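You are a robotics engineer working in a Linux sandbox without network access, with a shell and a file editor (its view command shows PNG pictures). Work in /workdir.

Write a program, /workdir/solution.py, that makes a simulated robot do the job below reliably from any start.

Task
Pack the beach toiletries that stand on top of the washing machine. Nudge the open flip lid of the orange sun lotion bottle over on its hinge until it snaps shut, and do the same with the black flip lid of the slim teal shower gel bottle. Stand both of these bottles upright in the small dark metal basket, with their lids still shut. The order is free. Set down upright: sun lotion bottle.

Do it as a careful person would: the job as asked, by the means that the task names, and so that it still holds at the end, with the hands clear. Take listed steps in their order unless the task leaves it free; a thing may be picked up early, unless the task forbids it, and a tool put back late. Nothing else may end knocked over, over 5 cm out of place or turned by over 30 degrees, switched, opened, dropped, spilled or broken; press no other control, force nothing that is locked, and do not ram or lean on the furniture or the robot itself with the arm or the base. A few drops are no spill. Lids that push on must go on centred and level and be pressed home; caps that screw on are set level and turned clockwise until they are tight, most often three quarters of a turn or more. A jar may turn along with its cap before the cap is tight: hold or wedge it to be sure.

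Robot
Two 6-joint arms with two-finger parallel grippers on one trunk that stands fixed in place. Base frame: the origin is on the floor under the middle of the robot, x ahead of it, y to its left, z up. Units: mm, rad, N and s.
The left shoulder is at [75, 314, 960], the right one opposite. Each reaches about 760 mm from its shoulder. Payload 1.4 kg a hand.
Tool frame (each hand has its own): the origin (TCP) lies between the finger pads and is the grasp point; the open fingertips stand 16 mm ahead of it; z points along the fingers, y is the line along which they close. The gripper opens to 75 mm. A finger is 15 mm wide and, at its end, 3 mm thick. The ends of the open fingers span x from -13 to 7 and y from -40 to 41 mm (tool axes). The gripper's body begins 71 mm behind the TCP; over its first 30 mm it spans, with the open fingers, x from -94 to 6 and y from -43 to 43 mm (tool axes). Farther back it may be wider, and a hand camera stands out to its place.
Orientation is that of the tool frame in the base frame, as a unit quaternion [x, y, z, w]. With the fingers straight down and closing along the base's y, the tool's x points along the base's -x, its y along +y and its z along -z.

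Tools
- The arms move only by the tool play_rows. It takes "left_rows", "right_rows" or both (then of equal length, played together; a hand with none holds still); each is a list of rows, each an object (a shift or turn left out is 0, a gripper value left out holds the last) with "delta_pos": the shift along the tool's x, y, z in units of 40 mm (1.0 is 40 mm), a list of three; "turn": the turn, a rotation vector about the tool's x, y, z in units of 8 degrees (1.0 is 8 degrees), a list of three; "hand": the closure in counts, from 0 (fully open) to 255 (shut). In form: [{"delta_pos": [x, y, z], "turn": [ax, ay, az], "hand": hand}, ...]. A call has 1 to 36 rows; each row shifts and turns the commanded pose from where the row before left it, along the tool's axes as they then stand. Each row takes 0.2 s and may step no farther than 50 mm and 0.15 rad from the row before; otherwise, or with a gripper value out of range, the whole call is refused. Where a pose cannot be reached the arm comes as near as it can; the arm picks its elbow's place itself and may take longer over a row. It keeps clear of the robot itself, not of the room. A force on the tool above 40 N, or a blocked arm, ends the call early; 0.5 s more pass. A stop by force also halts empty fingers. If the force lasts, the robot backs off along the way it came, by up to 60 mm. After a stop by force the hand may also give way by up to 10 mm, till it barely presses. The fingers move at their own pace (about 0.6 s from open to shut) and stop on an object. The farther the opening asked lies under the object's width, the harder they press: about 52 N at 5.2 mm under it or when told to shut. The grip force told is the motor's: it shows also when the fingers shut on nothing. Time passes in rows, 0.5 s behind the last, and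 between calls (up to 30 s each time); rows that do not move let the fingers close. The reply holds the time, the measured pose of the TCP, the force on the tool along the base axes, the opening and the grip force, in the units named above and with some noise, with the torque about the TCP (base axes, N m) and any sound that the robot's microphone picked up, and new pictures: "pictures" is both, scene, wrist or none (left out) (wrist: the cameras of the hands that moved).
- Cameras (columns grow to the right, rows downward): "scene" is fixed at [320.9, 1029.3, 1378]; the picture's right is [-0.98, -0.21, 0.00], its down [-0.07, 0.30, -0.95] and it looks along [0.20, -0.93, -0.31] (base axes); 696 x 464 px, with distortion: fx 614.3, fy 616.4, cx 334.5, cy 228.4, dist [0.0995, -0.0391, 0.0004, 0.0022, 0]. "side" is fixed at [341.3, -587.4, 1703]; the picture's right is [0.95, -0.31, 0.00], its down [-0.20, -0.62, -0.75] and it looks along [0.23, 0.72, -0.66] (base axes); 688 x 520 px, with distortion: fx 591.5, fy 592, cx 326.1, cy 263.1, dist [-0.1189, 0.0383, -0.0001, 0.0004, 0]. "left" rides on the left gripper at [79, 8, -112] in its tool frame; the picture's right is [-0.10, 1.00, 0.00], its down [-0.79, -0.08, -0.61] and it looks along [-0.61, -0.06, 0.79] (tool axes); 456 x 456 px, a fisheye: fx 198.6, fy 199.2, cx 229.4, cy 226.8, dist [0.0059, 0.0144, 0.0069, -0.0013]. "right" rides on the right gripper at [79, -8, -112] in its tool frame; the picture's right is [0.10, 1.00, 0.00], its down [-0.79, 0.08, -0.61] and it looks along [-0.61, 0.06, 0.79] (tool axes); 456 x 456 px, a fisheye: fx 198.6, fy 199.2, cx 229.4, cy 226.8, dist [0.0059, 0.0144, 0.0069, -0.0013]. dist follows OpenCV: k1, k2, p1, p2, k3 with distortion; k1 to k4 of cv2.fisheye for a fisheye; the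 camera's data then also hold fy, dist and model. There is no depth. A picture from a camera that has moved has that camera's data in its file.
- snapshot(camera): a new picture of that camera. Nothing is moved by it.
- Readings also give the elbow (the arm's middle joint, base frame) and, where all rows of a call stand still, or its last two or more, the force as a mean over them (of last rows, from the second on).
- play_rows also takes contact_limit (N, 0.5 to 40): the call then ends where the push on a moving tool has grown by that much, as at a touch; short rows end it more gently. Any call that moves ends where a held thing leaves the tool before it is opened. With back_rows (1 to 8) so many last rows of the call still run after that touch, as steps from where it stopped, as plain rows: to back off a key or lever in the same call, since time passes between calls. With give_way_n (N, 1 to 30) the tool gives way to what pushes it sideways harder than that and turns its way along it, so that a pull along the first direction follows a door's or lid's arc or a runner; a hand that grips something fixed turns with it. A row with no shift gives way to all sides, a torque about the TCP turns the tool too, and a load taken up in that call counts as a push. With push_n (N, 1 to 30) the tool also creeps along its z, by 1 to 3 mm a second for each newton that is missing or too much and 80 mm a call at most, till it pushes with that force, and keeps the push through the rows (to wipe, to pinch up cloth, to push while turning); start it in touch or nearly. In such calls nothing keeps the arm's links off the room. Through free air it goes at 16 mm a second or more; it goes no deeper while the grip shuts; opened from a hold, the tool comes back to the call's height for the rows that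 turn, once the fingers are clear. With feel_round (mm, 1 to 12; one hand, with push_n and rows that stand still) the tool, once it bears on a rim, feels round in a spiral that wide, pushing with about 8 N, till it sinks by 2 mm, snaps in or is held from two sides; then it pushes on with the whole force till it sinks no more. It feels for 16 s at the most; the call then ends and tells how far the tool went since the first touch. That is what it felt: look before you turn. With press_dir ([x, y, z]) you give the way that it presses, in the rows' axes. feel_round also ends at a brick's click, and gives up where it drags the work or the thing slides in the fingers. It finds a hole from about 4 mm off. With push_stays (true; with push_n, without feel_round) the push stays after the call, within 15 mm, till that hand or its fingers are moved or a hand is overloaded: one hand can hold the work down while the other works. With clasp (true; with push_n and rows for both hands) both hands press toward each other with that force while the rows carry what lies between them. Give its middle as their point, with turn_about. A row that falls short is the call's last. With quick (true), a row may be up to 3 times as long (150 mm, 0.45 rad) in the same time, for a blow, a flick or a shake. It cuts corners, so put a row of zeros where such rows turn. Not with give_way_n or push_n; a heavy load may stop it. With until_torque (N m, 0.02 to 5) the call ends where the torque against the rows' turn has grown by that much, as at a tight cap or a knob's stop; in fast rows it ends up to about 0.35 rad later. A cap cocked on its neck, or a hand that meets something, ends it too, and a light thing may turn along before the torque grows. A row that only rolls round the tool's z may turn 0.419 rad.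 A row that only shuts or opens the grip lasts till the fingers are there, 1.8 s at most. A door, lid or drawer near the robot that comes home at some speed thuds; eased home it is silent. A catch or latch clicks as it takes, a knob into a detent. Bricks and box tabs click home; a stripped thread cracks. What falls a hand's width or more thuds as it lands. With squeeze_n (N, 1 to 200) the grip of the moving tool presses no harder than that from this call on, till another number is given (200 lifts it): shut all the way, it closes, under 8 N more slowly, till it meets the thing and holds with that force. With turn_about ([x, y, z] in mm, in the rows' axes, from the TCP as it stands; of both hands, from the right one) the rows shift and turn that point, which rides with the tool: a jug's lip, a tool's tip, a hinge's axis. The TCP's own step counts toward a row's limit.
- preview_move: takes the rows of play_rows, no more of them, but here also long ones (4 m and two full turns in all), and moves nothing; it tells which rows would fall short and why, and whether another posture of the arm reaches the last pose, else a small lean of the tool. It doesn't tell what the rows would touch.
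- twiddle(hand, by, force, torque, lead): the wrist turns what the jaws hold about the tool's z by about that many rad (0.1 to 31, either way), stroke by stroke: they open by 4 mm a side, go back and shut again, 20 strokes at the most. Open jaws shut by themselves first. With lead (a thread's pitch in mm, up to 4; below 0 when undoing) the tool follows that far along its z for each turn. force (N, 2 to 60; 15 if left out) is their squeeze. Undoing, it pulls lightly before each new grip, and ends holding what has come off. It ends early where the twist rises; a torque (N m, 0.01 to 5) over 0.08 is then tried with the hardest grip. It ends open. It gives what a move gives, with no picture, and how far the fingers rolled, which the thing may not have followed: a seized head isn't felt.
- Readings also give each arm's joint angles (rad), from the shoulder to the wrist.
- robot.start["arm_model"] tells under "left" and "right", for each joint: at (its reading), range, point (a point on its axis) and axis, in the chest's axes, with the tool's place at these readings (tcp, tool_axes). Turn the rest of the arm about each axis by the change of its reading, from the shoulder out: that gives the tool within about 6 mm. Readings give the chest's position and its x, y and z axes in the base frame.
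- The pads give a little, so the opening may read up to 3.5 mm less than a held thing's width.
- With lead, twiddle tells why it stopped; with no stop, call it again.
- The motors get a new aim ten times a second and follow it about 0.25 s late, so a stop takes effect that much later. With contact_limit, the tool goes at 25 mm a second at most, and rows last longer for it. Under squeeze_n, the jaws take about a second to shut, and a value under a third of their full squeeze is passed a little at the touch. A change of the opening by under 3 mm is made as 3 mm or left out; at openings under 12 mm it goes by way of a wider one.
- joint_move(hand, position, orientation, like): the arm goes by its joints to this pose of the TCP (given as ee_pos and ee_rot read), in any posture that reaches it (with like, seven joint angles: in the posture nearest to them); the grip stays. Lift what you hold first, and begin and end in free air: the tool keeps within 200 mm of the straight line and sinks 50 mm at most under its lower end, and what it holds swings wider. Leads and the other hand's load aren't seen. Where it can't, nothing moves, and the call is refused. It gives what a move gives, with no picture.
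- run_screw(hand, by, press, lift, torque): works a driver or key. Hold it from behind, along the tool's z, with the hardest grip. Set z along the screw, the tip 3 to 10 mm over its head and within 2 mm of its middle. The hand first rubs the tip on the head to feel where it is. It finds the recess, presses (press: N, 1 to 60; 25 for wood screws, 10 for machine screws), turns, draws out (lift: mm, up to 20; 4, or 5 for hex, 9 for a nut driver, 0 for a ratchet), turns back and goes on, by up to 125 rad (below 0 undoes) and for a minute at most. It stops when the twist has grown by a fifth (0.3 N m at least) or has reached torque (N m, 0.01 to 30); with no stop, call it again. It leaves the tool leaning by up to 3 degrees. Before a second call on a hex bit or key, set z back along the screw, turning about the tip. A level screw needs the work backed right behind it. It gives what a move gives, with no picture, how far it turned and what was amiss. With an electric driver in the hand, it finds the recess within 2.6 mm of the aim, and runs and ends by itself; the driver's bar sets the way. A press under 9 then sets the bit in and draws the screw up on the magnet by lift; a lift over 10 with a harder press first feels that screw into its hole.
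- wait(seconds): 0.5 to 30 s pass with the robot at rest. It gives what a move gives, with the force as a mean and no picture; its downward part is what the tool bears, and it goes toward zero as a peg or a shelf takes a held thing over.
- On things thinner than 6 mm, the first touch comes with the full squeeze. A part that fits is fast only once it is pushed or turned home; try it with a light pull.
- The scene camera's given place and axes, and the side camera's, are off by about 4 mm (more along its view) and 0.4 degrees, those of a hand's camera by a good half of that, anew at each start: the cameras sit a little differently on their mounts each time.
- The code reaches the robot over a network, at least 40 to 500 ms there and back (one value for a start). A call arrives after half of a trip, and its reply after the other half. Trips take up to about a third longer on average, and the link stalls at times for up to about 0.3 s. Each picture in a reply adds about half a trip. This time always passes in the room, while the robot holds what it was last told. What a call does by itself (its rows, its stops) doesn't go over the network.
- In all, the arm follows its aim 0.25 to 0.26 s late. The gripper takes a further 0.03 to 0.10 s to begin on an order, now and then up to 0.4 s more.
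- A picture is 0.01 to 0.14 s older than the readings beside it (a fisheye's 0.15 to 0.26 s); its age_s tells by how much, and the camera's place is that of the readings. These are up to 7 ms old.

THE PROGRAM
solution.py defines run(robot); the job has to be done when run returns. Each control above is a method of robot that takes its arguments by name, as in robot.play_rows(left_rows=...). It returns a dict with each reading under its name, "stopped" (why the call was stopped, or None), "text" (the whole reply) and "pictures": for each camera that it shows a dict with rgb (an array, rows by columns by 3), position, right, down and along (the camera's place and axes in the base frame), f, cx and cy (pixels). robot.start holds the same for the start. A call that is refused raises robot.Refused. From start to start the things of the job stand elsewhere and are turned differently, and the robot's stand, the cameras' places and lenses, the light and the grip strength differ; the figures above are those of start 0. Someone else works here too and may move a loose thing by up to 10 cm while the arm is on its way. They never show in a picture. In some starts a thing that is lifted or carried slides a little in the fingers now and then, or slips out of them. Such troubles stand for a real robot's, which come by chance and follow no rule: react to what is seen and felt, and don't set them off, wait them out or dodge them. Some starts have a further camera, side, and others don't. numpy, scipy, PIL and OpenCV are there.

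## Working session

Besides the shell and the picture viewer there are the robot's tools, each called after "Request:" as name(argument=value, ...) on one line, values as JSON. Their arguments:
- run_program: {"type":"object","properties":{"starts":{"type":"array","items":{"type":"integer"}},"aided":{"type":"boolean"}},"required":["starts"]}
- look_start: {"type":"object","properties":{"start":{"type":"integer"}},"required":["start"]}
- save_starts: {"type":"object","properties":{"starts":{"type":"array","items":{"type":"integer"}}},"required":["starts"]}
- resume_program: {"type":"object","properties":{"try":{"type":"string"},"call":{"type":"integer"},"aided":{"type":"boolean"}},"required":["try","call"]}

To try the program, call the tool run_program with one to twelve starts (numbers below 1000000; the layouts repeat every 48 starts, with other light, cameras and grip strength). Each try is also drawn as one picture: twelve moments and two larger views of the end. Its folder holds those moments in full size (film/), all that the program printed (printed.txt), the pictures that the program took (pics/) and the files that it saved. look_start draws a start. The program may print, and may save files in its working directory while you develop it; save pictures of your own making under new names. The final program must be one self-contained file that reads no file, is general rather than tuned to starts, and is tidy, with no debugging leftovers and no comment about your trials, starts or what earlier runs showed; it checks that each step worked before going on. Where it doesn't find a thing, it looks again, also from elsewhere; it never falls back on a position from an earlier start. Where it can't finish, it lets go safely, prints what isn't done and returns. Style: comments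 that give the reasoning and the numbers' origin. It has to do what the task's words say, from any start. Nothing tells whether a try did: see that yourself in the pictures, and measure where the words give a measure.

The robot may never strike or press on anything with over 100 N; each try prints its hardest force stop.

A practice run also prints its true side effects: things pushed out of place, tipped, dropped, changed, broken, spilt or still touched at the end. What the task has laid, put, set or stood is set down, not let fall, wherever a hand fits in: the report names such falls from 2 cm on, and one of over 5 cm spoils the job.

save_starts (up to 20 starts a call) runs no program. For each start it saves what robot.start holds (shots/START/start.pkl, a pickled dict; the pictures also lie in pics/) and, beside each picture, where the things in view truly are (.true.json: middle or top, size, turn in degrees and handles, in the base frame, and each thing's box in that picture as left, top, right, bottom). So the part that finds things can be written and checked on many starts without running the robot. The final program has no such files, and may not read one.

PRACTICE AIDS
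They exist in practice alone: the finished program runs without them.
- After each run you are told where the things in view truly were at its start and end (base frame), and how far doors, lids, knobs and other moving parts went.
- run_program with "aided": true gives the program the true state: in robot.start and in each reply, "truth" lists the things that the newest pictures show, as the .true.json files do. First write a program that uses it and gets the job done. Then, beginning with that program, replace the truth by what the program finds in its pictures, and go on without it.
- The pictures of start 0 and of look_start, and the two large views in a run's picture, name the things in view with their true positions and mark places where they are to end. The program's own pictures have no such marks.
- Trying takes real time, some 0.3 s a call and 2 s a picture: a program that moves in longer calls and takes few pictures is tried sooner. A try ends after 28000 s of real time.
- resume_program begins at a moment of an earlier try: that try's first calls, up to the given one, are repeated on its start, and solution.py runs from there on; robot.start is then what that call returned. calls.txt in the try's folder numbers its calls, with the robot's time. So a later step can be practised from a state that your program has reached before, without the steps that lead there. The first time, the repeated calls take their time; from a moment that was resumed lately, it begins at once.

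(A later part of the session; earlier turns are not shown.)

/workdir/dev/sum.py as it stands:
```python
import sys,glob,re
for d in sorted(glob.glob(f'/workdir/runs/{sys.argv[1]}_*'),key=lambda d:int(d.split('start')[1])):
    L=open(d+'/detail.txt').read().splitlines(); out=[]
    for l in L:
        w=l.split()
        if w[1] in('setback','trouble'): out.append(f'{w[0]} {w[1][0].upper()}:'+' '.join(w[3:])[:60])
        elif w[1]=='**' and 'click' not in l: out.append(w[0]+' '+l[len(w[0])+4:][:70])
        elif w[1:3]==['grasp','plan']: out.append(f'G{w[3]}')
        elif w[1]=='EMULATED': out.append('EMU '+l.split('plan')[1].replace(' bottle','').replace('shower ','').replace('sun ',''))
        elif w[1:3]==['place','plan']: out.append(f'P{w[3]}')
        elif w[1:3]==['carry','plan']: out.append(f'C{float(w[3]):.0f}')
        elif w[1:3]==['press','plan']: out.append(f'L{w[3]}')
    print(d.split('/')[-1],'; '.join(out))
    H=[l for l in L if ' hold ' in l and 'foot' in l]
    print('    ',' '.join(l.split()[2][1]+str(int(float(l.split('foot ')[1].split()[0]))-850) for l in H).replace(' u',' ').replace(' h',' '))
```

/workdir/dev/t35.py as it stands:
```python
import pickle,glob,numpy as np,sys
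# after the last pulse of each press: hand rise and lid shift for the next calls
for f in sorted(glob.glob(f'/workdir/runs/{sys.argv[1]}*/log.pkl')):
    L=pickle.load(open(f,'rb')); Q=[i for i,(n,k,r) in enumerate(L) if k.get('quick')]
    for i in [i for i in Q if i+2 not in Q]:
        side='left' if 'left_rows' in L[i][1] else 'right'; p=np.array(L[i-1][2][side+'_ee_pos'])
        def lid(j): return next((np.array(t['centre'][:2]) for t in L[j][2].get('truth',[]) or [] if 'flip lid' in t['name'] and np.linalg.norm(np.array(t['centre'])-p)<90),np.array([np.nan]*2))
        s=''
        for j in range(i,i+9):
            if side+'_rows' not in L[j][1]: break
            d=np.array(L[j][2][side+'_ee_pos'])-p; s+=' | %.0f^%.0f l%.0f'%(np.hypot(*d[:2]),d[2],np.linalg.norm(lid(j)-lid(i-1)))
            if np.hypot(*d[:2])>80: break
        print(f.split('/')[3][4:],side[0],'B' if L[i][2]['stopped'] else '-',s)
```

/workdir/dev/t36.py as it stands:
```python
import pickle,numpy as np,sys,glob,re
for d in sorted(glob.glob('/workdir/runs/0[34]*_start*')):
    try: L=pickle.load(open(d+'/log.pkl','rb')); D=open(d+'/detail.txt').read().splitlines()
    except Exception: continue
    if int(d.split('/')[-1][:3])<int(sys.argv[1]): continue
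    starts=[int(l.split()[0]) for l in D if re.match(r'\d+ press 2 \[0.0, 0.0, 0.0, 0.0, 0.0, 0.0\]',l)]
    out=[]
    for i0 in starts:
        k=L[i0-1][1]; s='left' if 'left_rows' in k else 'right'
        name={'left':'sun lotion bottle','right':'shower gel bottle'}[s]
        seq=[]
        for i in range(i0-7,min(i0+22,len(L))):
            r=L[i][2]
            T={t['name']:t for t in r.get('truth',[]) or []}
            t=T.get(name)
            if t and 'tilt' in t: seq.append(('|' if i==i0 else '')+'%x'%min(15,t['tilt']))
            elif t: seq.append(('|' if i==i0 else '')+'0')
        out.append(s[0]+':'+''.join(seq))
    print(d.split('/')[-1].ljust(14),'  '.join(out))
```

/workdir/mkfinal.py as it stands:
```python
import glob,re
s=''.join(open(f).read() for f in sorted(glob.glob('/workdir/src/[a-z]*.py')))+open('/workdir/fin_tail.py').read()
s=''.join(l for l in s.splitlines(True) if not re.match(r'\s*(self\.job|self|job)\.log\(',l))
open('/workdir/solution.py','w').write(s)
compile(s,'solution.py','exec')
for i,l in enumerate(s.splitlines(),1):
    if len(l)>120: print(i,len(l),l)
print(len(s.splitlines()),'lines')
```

Request:
run_program(starts=[176,129,152,148], aided=true)

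```text
start 176: the program ran to its end; ended at 350 s after 336 calls; force stops 0; side effects: none; picture: runs/060_start176/film.png
truly, at the start (base frame, mm): orange sun lotion bottle flip lid middle [661.0, 211.0, 1016.0], turned to 80.0 degrees (shut 0.0, open 150.0); teal shower gel bottle flip lid middle [652.0, -154.0, 1036.0], turned to 80.0 degrees (shut 0.0, open 150.0); sun lotion bottle middle [647.0, 214.0, 926.0], turned -102.0 degrees; top basket top [685.0, -21.0, 854.0], turned -90.0 degrees; shower gel bottle middle [653.0, -140.0, 936.0], turned 175.0 degrees; washing machine start button middle [544.0, -275.0, 760.0], slid to -0.0 (shut 0.0, open 2.0); washing machine power button middle [544.0, -170.0, 760.0], slid to -0.0 (shut 0.0, open 2.0); tumble dryer water tank middle [598.0, -462.0, 768.0], slid to 0.0 (shut 0.0, open 200.0); washing machine soap drawer middle [627.0, 166.0, 770.0], slid to 0.0 (shut 0.0, open 200.0); washing machine program dial middle [536.0, -15.0, 776.0], turned to 0.0 degrees (shut 0.0, open 315.0); tumble dryer program dial middle [516.0, -645.0, 776.0], turned to 0.0 degrees (shut 0.0, open 315.0); wire basket middle [685.0, -22.0, 902.0], turned -90.0 degrees
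truly, at the end (base frame, mm): orange sun lotion bottle flip lid middle [717.0, 17.0, 1010.0], turned to -0.0 degrees (shut 0.0, open 150.0); teal shower gel bottle flip lid middle [708.0, -58.0, 1030.0], turned to -0.0 degrees (shut 0.0, open 150.0); sun lotion bottle middle [717.0, 17.0, 930.0], turned -171.0 degrees; top basket top [685.0, -21.0, 854.0], turned -90.0 degrees; shower gel bottle middle [708.0, -58.0, 940.0], turned -158.0 degrees; washing machine start button middle [544.0, -275.0, 760.0], slid to -0.0 (shut 0.0, open 2.0); washing machine power button middle [544.0, -170.0, 760.0], slid to -0.0 (shut 0.0, open 2.0); washing machine soap drawer middle [627.0, 166.0, 770.0], slid to 0.0 (shut 0.0, open 200.0)
truly, parts that move: orange sun lotion bottle flip lid turns from 0 (shut) to 150 (open) degrees: 80 at the start, -0 to 80 on the way, -0 at the end; teal shower gel bottle flip lid turns from 0 (shut) to 150 (open) degrees: 80 at the start, -0 to 80 on the way, -0 at the end; washing machine start button slides from 0 (shut) to 2 (open) mm: -0 at the start, -0 to -0 on the way, -0 at the end; washing machine power button slides from 0 (shut) to 2 (open) mm: -0 at the start, -0 to -0 on the way, -0 at the end; tumble dryer water tank slides from 0 (shut) to 200 (open) mm: 0 at the start, 0 to 0 on the way, 0 at the end; washing machine soap drawer slides from 0 (shut) to 200 (open) mm: 0 at the start, 0 to 0 on the way, 0 at the end; washing machine program dial turns from 0 (shut) to 315 (open) degrees: 0 at the start, 0 to 0 on the way, 0 at the end; tumble dryer program dial turns from 0 (shut) to 315 (open) degrees: 0 at the start, 0 to 0 on the way, 0 at the end
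Done: both bottles stand shut in the basket.

start 129: the program ran to its end; ended at 371 s after 316 calls; force stops 0; side effects: none; picture: runs/060_start129/film.png
truly, at the start (base frame, mm): orange sun lotion bottle flip lid middle [533.0, 180.0, 1016.0], turned to 80.0 degrees (shut 0.0, open 150.0); teal shower gel bottle flip lid middle [569.0, -113.0, 1036.0], turned to 80.0 degrees (shut 0.0, open 150.0); sun lotion bottle middle [542.0, 192.0, 926.0], turned 143.0 degrees; top basket top [614.0, 54.0, 854.0], turned -92.0 degrees; shower gel bottle middle [583.0, -117.0, 936.0], turned 75.0 degrees; washing machine start button middle [494.0, -225.0, 760.0], slid to -0.0 (shut 0.0, open 2.0); tumble dryer water tank middle [548.0, -412.0, 768.0], slid to 0.0 (shut 0.0, open 200.0); washing machine soap drawer middle [577.0, 216.0, 770.0], slid to 0.0 (shut 0.0, open 200.0); washing machine power button middle [494.0, -120.0, 760.0], slid to -0.0 (shut 0.0, open 2.0); washing machine program dial middle [486.0, 35.0, 776.0], turned to 0.0 degrees (shut 0.0, open 315.0); tumble dryer program dial middle [466.0, -595.0, 776.0], turned to 0.0 degrees (shut 0.0, open 315.0); wire basket middle [614.0, 54.0, 902.0], turned -92.0 degrees; laundry liquid bottle middle [780.0, 200.0, 950.0], turned -90.0 degrees; laundry liquid bottle cap middle [780.0, 200.0, 1043.0], turned -90.0 degrees; t-shirt middle [767.0, -554.0, 880.0], its own corners [[713.0, -399.0, 858.0], [829.0, -392.0, 855.0], [685.0, -499.0, 856.0], [851.0, -496.0, 861.0]], 26% lying open
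truly, at the end (base frame, mm): orange sun lotion bottle flip lid middle [644.0, 86.0, 1010.0], turned to -0.0 degrees (shut 0.0, open 150.0); teal shower gel bottle flip lid middle [630.0, 29.0, 1030.0], turned to -0.0 degrees (shut 0.0, open 150.0); sun lotion bottle middle [644.0, 86.0, 930.0], turned 158.0 degrees; top basket top [613.0, 54.0, 854.0], turned -93.0 degrees; shower gel bottle middle [629.0, 29.0, 940.0], turned 50.0 degrees; washing machine start button middle [494.0, -225.0, 760.0], slid to -0.0 (shut 0.0, open 2.0); laundry liquid bottle cap middle [780.0, 200.0, 1043.0], turned -90.0 degrees; wire basket middle [613.0, 53.0, 902.0], turned -93.0 degrees; washing machine soap drawer middle [577.0, 216.0, 770.0], slid to 0.0 (shut 0.0, open 200.0); washing machine power button middle [494.0, -120.0, 760.0], slid to -0.0 (shut 0.0, open 2.0); tumble dryer water tank middle [548.0, -412.0, 768.0], slid to 0.0 (shut 0.0, open 200.0); washing machine program dial middle [486.0, 35.0, 776.0], turned to 0.0 degrees (shut 0.0, open 315.0); laundry liquid bottle middle [780.0, 200.0, 950.0], turned -90.0 degrees; fabric conditioner bottle cap middle [780.0, 60.0, 1043.0], turned -90.0 degrees
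truly, parts that move: orange sun lotion bottle flip lid turns from 0 (shut) to 150 (open) degrees: 80 at the start, -0 to 80 on the way, -0 at the end; teal shower gel bottle flip lid turns from 0 (shut) to 150 (open) degrees: 80 at the start, -0 to 80 on the way, -0 at the end; washing machine start button slides from 0 (shut) to 2 (open) mm: -0 at the start, -0 to -0 on the way, -0 at the end; tumble dryer water tank slides from 0 (shut) to 200 (open) mm: 0 at the start, 0 to 0 on the way, 0 at the end; washing machine soap drawer slides from 0 (shut) to 200 (open) mm: 0 at the start, 0 to 0 on the way, 0 at the end; washing machine power button slides from 0 (shut) to 2 (open) mm: -0 at the start, -0 to -0 on the way, -0 at the end; washing machine program dial turns from 0 (shut) to 315 (open) degrees: 0 at the start, 0 to 0 on the way, 0 at the end; tumble dryer program dial turns from 0 (shut) to 315 (open) degrees: 0 at the start, 0 to 0 on the way, 0 at the end
Setback: the right arm was stopped in row 4 (right hand): the held thing left the tool.
Done: both bottles stand shut in the basket.

start 152: the program ran to its end; ended at 412 s after 339 calls; force stops 0; side effects: none; picture: runs/060_start152/film.png
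truly, at the start (base frame, mm): orange sun lotion bottle flip lid middle [669.0, 246.0, 1016.0], turned to 80.0 degrees (shut 0.0, open 150.0); teal shower gel bottle flip lid middle [713.0, -167.0, 1036.0], turned to 80.0 degrees (shut 0.0, open 150.0); sun lotion bottle middle [674.0, 232.0, 926.0], turned 21.0 degrees; top basket top [590.0, 16.0, 854.0], turned 97.0 degrees; shower gel bottle middle [700.0, -161.0, 936.0], turned -116.0 degrees; washing machine start button middle [494.0, -275.0, 760.0], slid to -0.0 (shut 0.0, open 2.0); washing machine power button middle [494.0, -170.0, 760.0], slid to -0.0 (shut 0.0, open 2.0); tumble dryer water tank middle [548.0, -462.0, 768.0], slid to 0.0 (shut 0.0, open 200.0); washing machine soap drawer middle [577.0, 166.0, 770.0], slid to 0.0 (shut 0.0, open 200.0); washing machine program dial middle [486.0, -15.0, 776.0], turned to 0.0 degrees (shut 0.0, open 315.0); wire basket middle [590.0, 16.0, 902.0], turned 97.0 degrees; tumble dryer program dial middle [466.0, -645.0, 776.0], turned to 0.0 degrees (shut 0.0, open 315.0); laundry liquid bottle middle [780.0, 150.0, 950.0], turned -90.0 degrees; laundry liquid bottle cap middle [780.0, 150.0, 1043.0], turned -90.0 degrees
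truly, at the end (base frame, mm): orange sun lotion bottle flip lid middle [561.0, 46.0, 1010.0], turned to -0.0 degrees (shut 0.0, open 150.0); teal shower gel bottle flip lid middle [545.0, -25.0, 1030.0], turned to -0.0 degrees (shut 0.0, open 150.0); sun lotion bottle middle [561.0, 46.0, 930.0], turned -16.0 degrees; top basket top [590.0, 16.0, 854.0], turned 97.0 degrees; shower gel bottle middle [545.0, -25.0, 940.0], turned -159.0 degrees; washing machine start button middle [494.0, -275.0, 760.0], slid to -0.0 (shut 0.0, open 2.0); washing machine power button middle [494.0, -170.0, 760.0], slid to -0.0 (shut 0.0, open 2.0); laundry liquid bottle cap middle [780.0, 150.0, 1043.0], turned -90.0 degrees; wire basket middle [590.0, 16.0, 902.0], turned 97.0 degrees; washing machine program dial middle [486.0, -15.0, 776.0], turned to 0.0 degrees (shut 0.0, open 315.0); tumble dryer water tank middle [548.0, -462.0, 768.0], slid to 0.0 (shut 0.0, open 200.0); washing machine soap drawer middle [577.0, 166.0, 770.0], slid to 0.0 (shut 0.0, open 200.0)
truly, parts that move: orange sun lotion bottle flip lid turns from 0 (shut) to 150 (open) degrees: 80 at the start, -0 to 80 on the way, -0 at the end; teal shower gel bottle flip lid turns from 0 (shut) to 150 (open) degrees: 80 at the start, -0 to 80.2 on the way, -0 at the end; washing machine start button slides from 0 (shut) to 2 (open) mm: -0 at the start, -0 to -0 on the way, -0 at the end; washing machine power button slides from 0 (shut) to 2 (open) mm: -0 at the start, -0 to -0 on the way, -0 at the end; tumble dryer water tank slides from 0 (shut) to 200 (open) mm: 0 at the start, 0 to 0 on the way, 0 at the end; washing machine soap drawer slides from 0 (shut) to 200 (open) mm: 0 at the start, 0 to 0 on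 the way, 0 at the end; washing machine program dial turns from 0 (shut) to 315 (open) degrees: 0 at the start, 0 to 0 on the way, 0 at the end; tumble dryer program dial turns from 0 (shut) to 315 (open) degrees: 0 at the start, 0 to 0 on the way, 0 at the end
Done: both bottles stand shut in the basket.

start 148: the program ran to its end; ended at 379 s after 310 calls; force stops 0; side effects: none; picture: runs/060_start148/film.png
truly, at the start (base frame, mm): orange sun lotion bottle flip lid middle [597.0, 161.0, 1016.0], turned to 80.0 degrees (shut 0.0, open 150.0); teal shower gel bottle flip lid middle [664.0, -152.0, 1036.0], turned to 80.0 degrees (shut 0.0, open 150.0); sun lotion bottle middle [599.0, 175.0, 926.0], turned 173.0 degrees; top basket top [596.0, 35.0, 854.0], turned -100.0 degrees; shower gel bottle middle [650.0, -156.0, 936.0], turned -72.0 degrees; washing machine start button middle [494.0, -225.0, 760.0], slid to -0.0 (shut 0.0, open 2.0); tumble dryer water tank middle [548.0, -412.0, 768.0], slid to 0.0 (shut 0.0, open 200.0); washing machine soap drawer middle [577.0, 216.0, 770.0], slid to 0.0 (shut 0.0, open 200.0); washing machine power button middle [494.0, -120.0, 760.0], slid to -0.0 (shut 0.0, open 2.0); washing machine program dial middle [486.0, 35.0, 776.0], turned to 0.0 degrees (shut 0.0, open 315.0); tumble dryer program dial middle [466.0, -595.0, 776.0], turned to 0.0 degrees (shut 0.0, open 315.0); wire basket middle [596.0, 35.0, 902.0], turned -100.0 degrees; laundry liquid bottle middle [780.0, 200.0, 950.0], turned -90.0 degrees; laundry liquid bottle cap middle [780.0, 200.0, 1043.0], turned -90.0 degrees; t-shirt middle [767.0, -554.0, 880.0], its own corners [[713.0, -399.0, 858.0], [829.0, -392.0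, 855.0], [685.0, -499.0, 856.0], [851.0, -496.0, 861.0]], 26% lying open
truly, at the end (base frame, mm): orange sun lotion bottle flip lid middle [635.0, 65.0, 1010.0], turned to -0.0 degrees (shut 0.0, open 150.0); teal shower gel bottle flip lid middle [622.0, -7.0, 1030.0], turned to -0.0 degrees (shut 0.0, open 150.0); sun lotion bottle middle [635.0, 64.0, 930.0], turned 155.0 degrees; top basket top [596.0, 35.0, 854.0], turned -100.0 degrees; shower gel bottle middle [622.0, -7.0, 940.0], turned 5.0 degrees; washing machine start button middle [494.0, -225.0, 760.0], slid to -0.0 (shut 0.0, open 2.0); laundry liquid bottle cap middle [780.0, 200.0, 1043.0], turned -90.0 degrees; wire basket middle [596.0, 35.0, 902.0], turned -100.0 degrees; washing machine soap drawer middle [577.0, 216.0, 770.0], slid to 0.0 (shut 0.0, open 200.0); washing machine power button middle [494.0, -120.0, 760.0], slid to -0.0 (shut 0.0, open 2.0); tumble dryer water tank middle [548.0, -412.0, 768.0], slid to 0.0 (shut 0.0, open 200.0); washing machine program dial middle [486.0, 35.0, 776.0], turned to 0.0 degrees (shut 0.0, open 315.0); laundry liquid bottle middle [780.0, 200.0, 950.0], turned -90.0 degrees; fabric conditioner bottle cap middle [780.0, 60.0, 1043.0], turned -90.0 degrees
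truly, parts that move: orange sun lotion bottle flip lid turns from 0 (shut) to 150 (open) degrees: 80 at the start, -0 to 80 on the way, -0 at the end; teal shower gel bottle flip lid turns from 0 (shut) to 150 (open) degrees: 80 at the start, -0 to 80 on the way, -0 at the end; washing machine start button slides from 0 (shut) to 2 (open) mm: -0 at the start, -0 to -0 on the way, -0 at the end; tumble dryer water tank slides from 0 (shut) to 200 (open) mm: 0 at the start, 0 to 0 on the way, 0 at the end; washing machine soap drawer slides from 0 (shut) to 200 (open) mm: 0 at the start, 0 to 0 on the way, 0 at the end; washing machine power button slides from 0 (shut) to 2 (open) mm: -0 at the start, -0 to -0 on the way, -0 at the end; washing machine program dial turns from 0 (shut) to 315 (open) degrees: 0 at the start, 0 to 0 on the way, 0 at the end; tumble dryer program dial turns from 0 (shut) to 315 (open) degrees: 0 at the start, 0 to 0 on the way, 0 at the end
Done: both bottles stand shut in the basket.
```

```bash
cd /workdir; python3 dev/t38.py 60 8 100; python3 dev/sum.py 060 | cut -c1-400; python3 dev/t36.py 60 2>/dev/null; sed -i 's/0\[34\]\*_start/0[3-9]*_start/' dev/t36.py; python3 dev/t36.py 60; python3 dev/t35.py 060
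```

```text
060_start129  l pitch 15  -1:  3/  2 y-0 |  -2:  5/  5 y-1 |  -2:  8/  9 y 1 |   0: 15/ 15 y 1 |  11: 27/ 26 y-0 |  29: 23/ 23 y-1 |  48: 31/ 32 y 1 |  71: 38/ 38 y-0
060_start129  r pitch 11  -1:  2/  1 y-0 |  -2:  9/  7 y-1 |  -1: 10/ 10 y-0 |  -1: 14/ 14 y 1 |  13: 23/ 23 y 1 |  30: 21/ 21 y 0 |  49: 27/ 27 y-0 |  74: 30/ 30 y-0
060_start148  l pitch 17  -2:  3/  1 y 0 |  -3:  8/  6 y-0 |  -1:  8/  9 y-1 |  -0: 16/ 16 y 0 |  13: 24/ 23 y-2 |  28: 25/ 25 y-3 |  48: 30/ 30 y-3 |  71: 39/ 40 y-2
060_start148  r pitch 21  -2:  4/  2 y-1 |  -4: 13/ 10 y-1 |  -2:  9/ 10 y-0 |  -0: 15/ 15 y-0 |  14: 23/ 23 y 0 |  29: 24/ 23 y 1 |  47: 31/ 31 y 0 |  69: 41/ 41 y 0
060_start152  l pitch 20  -1:  2/  1 y-0 |  -2:  3/  2 y-0 |  -1: 12/ 11 y 1 |  10: 27/ 26 y 3 |  30: 21/ 22 y 1 |  48: 30/ 30 y 2 |  71: 36/ 35 y 3 | 224:174/224 y159
060_start152  r pitch 13  -3:  7/  3 y 0 |  -1:  3/  3 y-0 |  -1: 15/ 14 y-0 |  11: 26/ 24 y-1 |  31: 21/ 23 y 1 |  48: 28/ 29 y 1 |  73: 35/ 34 y 1 | 226:138/185 y-159
060_start176  l pitch  3  -1:  2/  1 y-1 |  -0:  2/  3 y 1 |  -0:  8/  8 y-2 |  -1: 13/ 13 y-1 |  14: 22/ 22 y-2 |  29: 16/ 16 y-2 |  50: 20/ 20 y-3 |  75: 23/ 23 y-2
060_start176  r pitch 18  -3:  6/  2 y-1 |  -2:  8/  6 y-0 |  -1: 13/ 13 y-1 |  13: 19/ 20 y-0 |  28: 24/ 24 y 0 |  48: 30/ 30 y 1 |  72: 37/ 37 y-1 | 368:153/199 y-52
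8 [0.6 0.7 0.9 1.4 1.8]
060_start129 L1.0; L1.0; G0.98; P1.00; C16; G0.88; P0.85; C17; 276  {'stopped in row 4 (right hand)': 'the held thing left the tool; the ; 276 T:the right arm was stopped in row 4 (right hand): the held th; 309 S:the right arm was stopped in row 4 (right hand): the held th
     u0 12 34 63 53 52 52 52 4 0 24 12 38 70 51 55 54 4 47 4
060_start148 L1.0; L0.99; G0.97; P1.00; C21; G0.99; P0.89; C20
     u0 20 50 49 52 52 51 4 0 9 34 48 47 53 63 48 4
060_start152 L0.94; L0.95; G1.0; P0.94; C18; G0.86; 252  {'stopped in row 1 (right hand)': 'the held thing left the tool; the ; P0.97; C31
     u0 9 33 54 55 56 60 55 57 52 3 0 10 32 49 52 49 55 52 48 4
060_start176 L1.0; L1.0; G0.92; 120  {'stopped in row 1 (left hand)': 'the held thing left the tool; the c; P0.76; C15; G0.7; P0.69; C-2; P0.47; C12
     u0 23 14 37 59 48 48 49 47 56 4 0 25 44 53 60 48 49 4
060_start129   l:0000120|0000000000000000000000  r:0000000|0000000000000000000000
060_start148   l:0000020|0000000000000000000000  r:0000010|0000000000000000000000
060_start152   l:0000331|1011111111100000000000  r:0000100|1111222222110000000000
060_start176   l:0000300|1111111111000000000000  r:0000013|0000000000000000000000
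start129 l -  | 1^-2 l0 | 1^2 l0 | 1^15 l0 | 127^46 l0
start129 r -  | 0^-3 l0 | 1^13 l0 | 1^22 l0 | 2^29 l0 | 146^38 l0
start148 l -  | 1^-2 l0 | 1^3 l1 | 1^11 l1 | 1^17 l1 | 124^47 l1
start148 r -  | 1^-2 l0 | 2^8 l0 | 1^22 l0 | 121^44 l0
start152 l -  | 2^-2 l2 | 2^5 l2 | 1^12 l2 | 0^24 l2 | 130^32 l2
start152 r -  | 1^-2 l1 | 2^7 l7 | 2^17 l5 | 2^24 l5 | 120^42 l5
start176 l -  | 1^-2 l1 | 1^10 l2 | 1^22 l2 | 123^42 l2
start176 r -  | 1^-3 l0 | 0^8 l0 | 0^16 l0 | 1^19 l0 | 130^38 l0
```

```bash
cd /workdir; cp -r src src_060; python3 mkfinal.py; cp solution.py final_061.py; grep -n -E "log\(|truth|open\(|pickle|__import__|aided" solution.py; python3 -m pyflakes solution.py 2>/dev/null; sed -n '/^class Transfer/,$p' solution.py | sed -n '140,290p'
```

```text
1430 lines
620:        light = np.log(view.grey + 20)
    def way_to(self, stand):
        """The least clearance, and the bottle's poses, on the way to above a standing pose."""
        job, arm, bottle, level = self.job, self.arm, self.bottle, self.basket.T[2, 3]
        start, goal = (shifted(upright(T), (level + CARRY - T[2, 3]) * UP) @ np.linalg.inv(self.hold)
                       for T in (bottle.T, stand))
        parts = hand_parts(arm.opening) + [place(self.hold, bottle.hull)]
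        points = job.obstacles(bottle)
        points = points[points[:, 2] > level + self.basket.RIM + 5]   # the height takes care of the rim
        front = min(start[0, 3], goal[0, 3], self.basket.T[0, 3] - 50)   # never out over the worktop's edge
        for heights in ([0], [0, 75]):   # low if possible, so that a slip cannot end in a long fall
            room, route = job.route(arm, start, goal, parts, points, box((0, -35, 35), (0, -60, 60), heights), front)
            if room > ROOMY / 2:
                break
        return room, line([start, *route], 16) @ self.hold

    def plan_way(self):
        """In the basket's axes: where the bottle is to stand, and its poses on the way to above there.

        Where the way to the best spot is tight, spots at least half a bottle's width from it are tried too.
        """
        job, arm, bottle, plans = self.job, self.arm, self.bottle, []
        bottle.T = arm.tool @ self.hold
        spots, merits = self.where(arm, bottle)
        for _ in range(4):
            margin, stand = job.plan_place(arm, bottle, self.hold, min(75, arm.opening + 28), spots, merits)
            if margin < 0.15:
                break
            room, way = self.way_to(stand)
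            plans.append((min(margin, room / ROOMY), stand, way))
            if room / ROOMY > min(margin, 0.4):
                break
            elsewhere = np.linalg.norm(spots - stand[:3, 3], axis=1) > 30
            spots, merits = spots[elsewhere], merits[elsewhere]
        margin, stand, way = max(plans, key=lambda plan: plan[0], default=(0, None, None))
        if margin < 0.15:
            raise Setback(f"there is no room to carry the {bottle.name} and set it down")
        into_basket = np.linalg.inv(self.basket.T)
        return into_basket @ stand, list(into_basket @ way)

    def carry(self):
        """Brings the bottle over its place, which it returns, with an eye on the hold and on the basket."""
        arm = self.arm
        stand, way = self.plan_way()
        while way:
            step = way.pop(0)
            goal = self.hand_for(self.basket.T @ step)
            arm.nudge(goal, pace=8)
            if arm.read[2, 3] < goal[2, 3] - 6:   # of the 17 mm over the rim, a third may go unheeded and 5 must stay
                arm.settle(goal, 4)
            if arm.read[2, 3] < goal[2, 3] - 12:
                raise Setback(f"the {self.bottle.name} cannot be held high enough")
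            self.trail.append(goal @ self.hold)
            if not way or self.check_due(32):
                view = self.check()
                if self.basket_moved() or abs(self.turned) > 10:   # more than two looks differ by
                    stand, way = self.plan_way()
                else:
                    self.track_basket(view)
        arm.settle(self.hand_for(self.basket.T @ step), 2)
        return self.basket.T @ stand

    def lower(self, goal):
        """Goes down over a tool pose, the last part in small steps, until the hand no longer follows."""
        arm, stalled = self.arm, []
        for _ in range(30):
            z = arm.read[2, 3]
            arm.nudge(pose(goal[:3, :3], [*goal[:2, 3], z - np.clip((z - goal[2, 3]) / 3, 5, 12)]), pace=3)
            stalled = stalled + [arm.command] if z - arm.read[2, 3] < 1.5 else []
            # Above the expected height a standstill may be the joints' friction, which takes more lead to overcome.
            if len(stalled) >= (3 if z < goal[2, 3] + 6 else 6):
                return arm.drive(stalled[:1], 6)

    def set_down(self, stand):
        """Lowers the bottle onto its foot and rights it there: with its foot and height it topples at 8 degrees."""
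        for _ in range(3):
            self.lower(self.hand_for(stand))
            slid = self.fingers_shifted()   # then it lands early, and the basket may hide by how much
            self.measure()
            if self.bottle.T[2, 3] > stand[2, 3] + 20 and not slid:   # the rim is 31 mm above the floor
                raise Setback(f"the {self.bottle.name} has come down on something")
            if lean(self.bottle.T) < 3:
                break
            stand = upright(self.bottle.T)
            self.arm.settle(self.hand_for(stand))

    def put_back(self):
        """Retraces the way as far as the first free place, and stands the bottle there."""
        self.measure()
        self.trail = self.trail or [upright(self.bottle.T)]
        self.arm.settle(shifted(self.arm.tool, max(0, (self.trail[-1] - self.bottle.T)[2, 3]) * UP), 4)
        while self.trail:
            step = self.trail.pop()
            self.arm.nudge(self.hand_for(step), pace=8)
            stand = shifted(step, (self.basket.T - step)[2, 3] * UP)
            if gaps(stand[None], [self.bottle.hull], self.job.obstacles(self.bottle))[0] > 10:
                break
        self.arm.settle(self.hand_for(step), 3)
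        self.measure()
        self.set_down(stand)

    def release(self):
        """Opens as far as the things around allow, and draws back along the fingers.

        The camera hangs about as low as the basket's rim, and a soft arm dips by a centimetre as its
        joints reverse; so the hand first rises by a little more than that.
        """
        job, arm = self.job, self.arm
        way = np.array([arm.tool, *(shifted(back(arm.tool, short), 15 * UP) for short in (0, 15, 30, 50, 75))])
        arm.grip(next((opening for opening in (75, 65) if opening > arm.opening + 20
                       and gaps(way, hand_parts(opening)[:2], job.obstacles(self.bottle)).min() > 10),
                      min(75, arm.opening + 28)), squeeze_n=200)
        arm.settle(way[1], 5)
        for goal in way[2:]:
            arm.nudge(goal, pace=8)

    def run(self):
        """Takes the bottle with 30 N, which holds it several times over and is gentle on its thin wall."""
        job, arm, bottle = self.job, self.arm, self.bottle
        if self.where == job.in_basket:
            job.inspect_basket(arm)
        margin, yaw, pitch = job.plan_grasp(arm, bottle, self.where)
        if margin < 0.2:
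            raise Setback(f"there is no room to move the {bottle.name}")
        self.reach_round(yaw, pitch)
        self.hold = np.linalg.inv(arm.tool) @ bottle.T
        try:
            with contextlib.suppress(Setback):   # to the robot, a bottle that turns between the fingers has left them
                arm.grip(0, squeeze_n=30)
            self.lift()
            self.set_down(self.carry())
        except Setback:
            for _ in range(3):   # the fingers are not to open before the bottle stands somewhere
                with contextlib.suppress(Setback):
                    if self.hold is not None:
                        self.put_back()
                    break
            raise
        finally:
            bottle.T = upright(bottle.T)
            self.release()


def run(robot):
    job = Job(robot)
    job.work()
    job.report()
```

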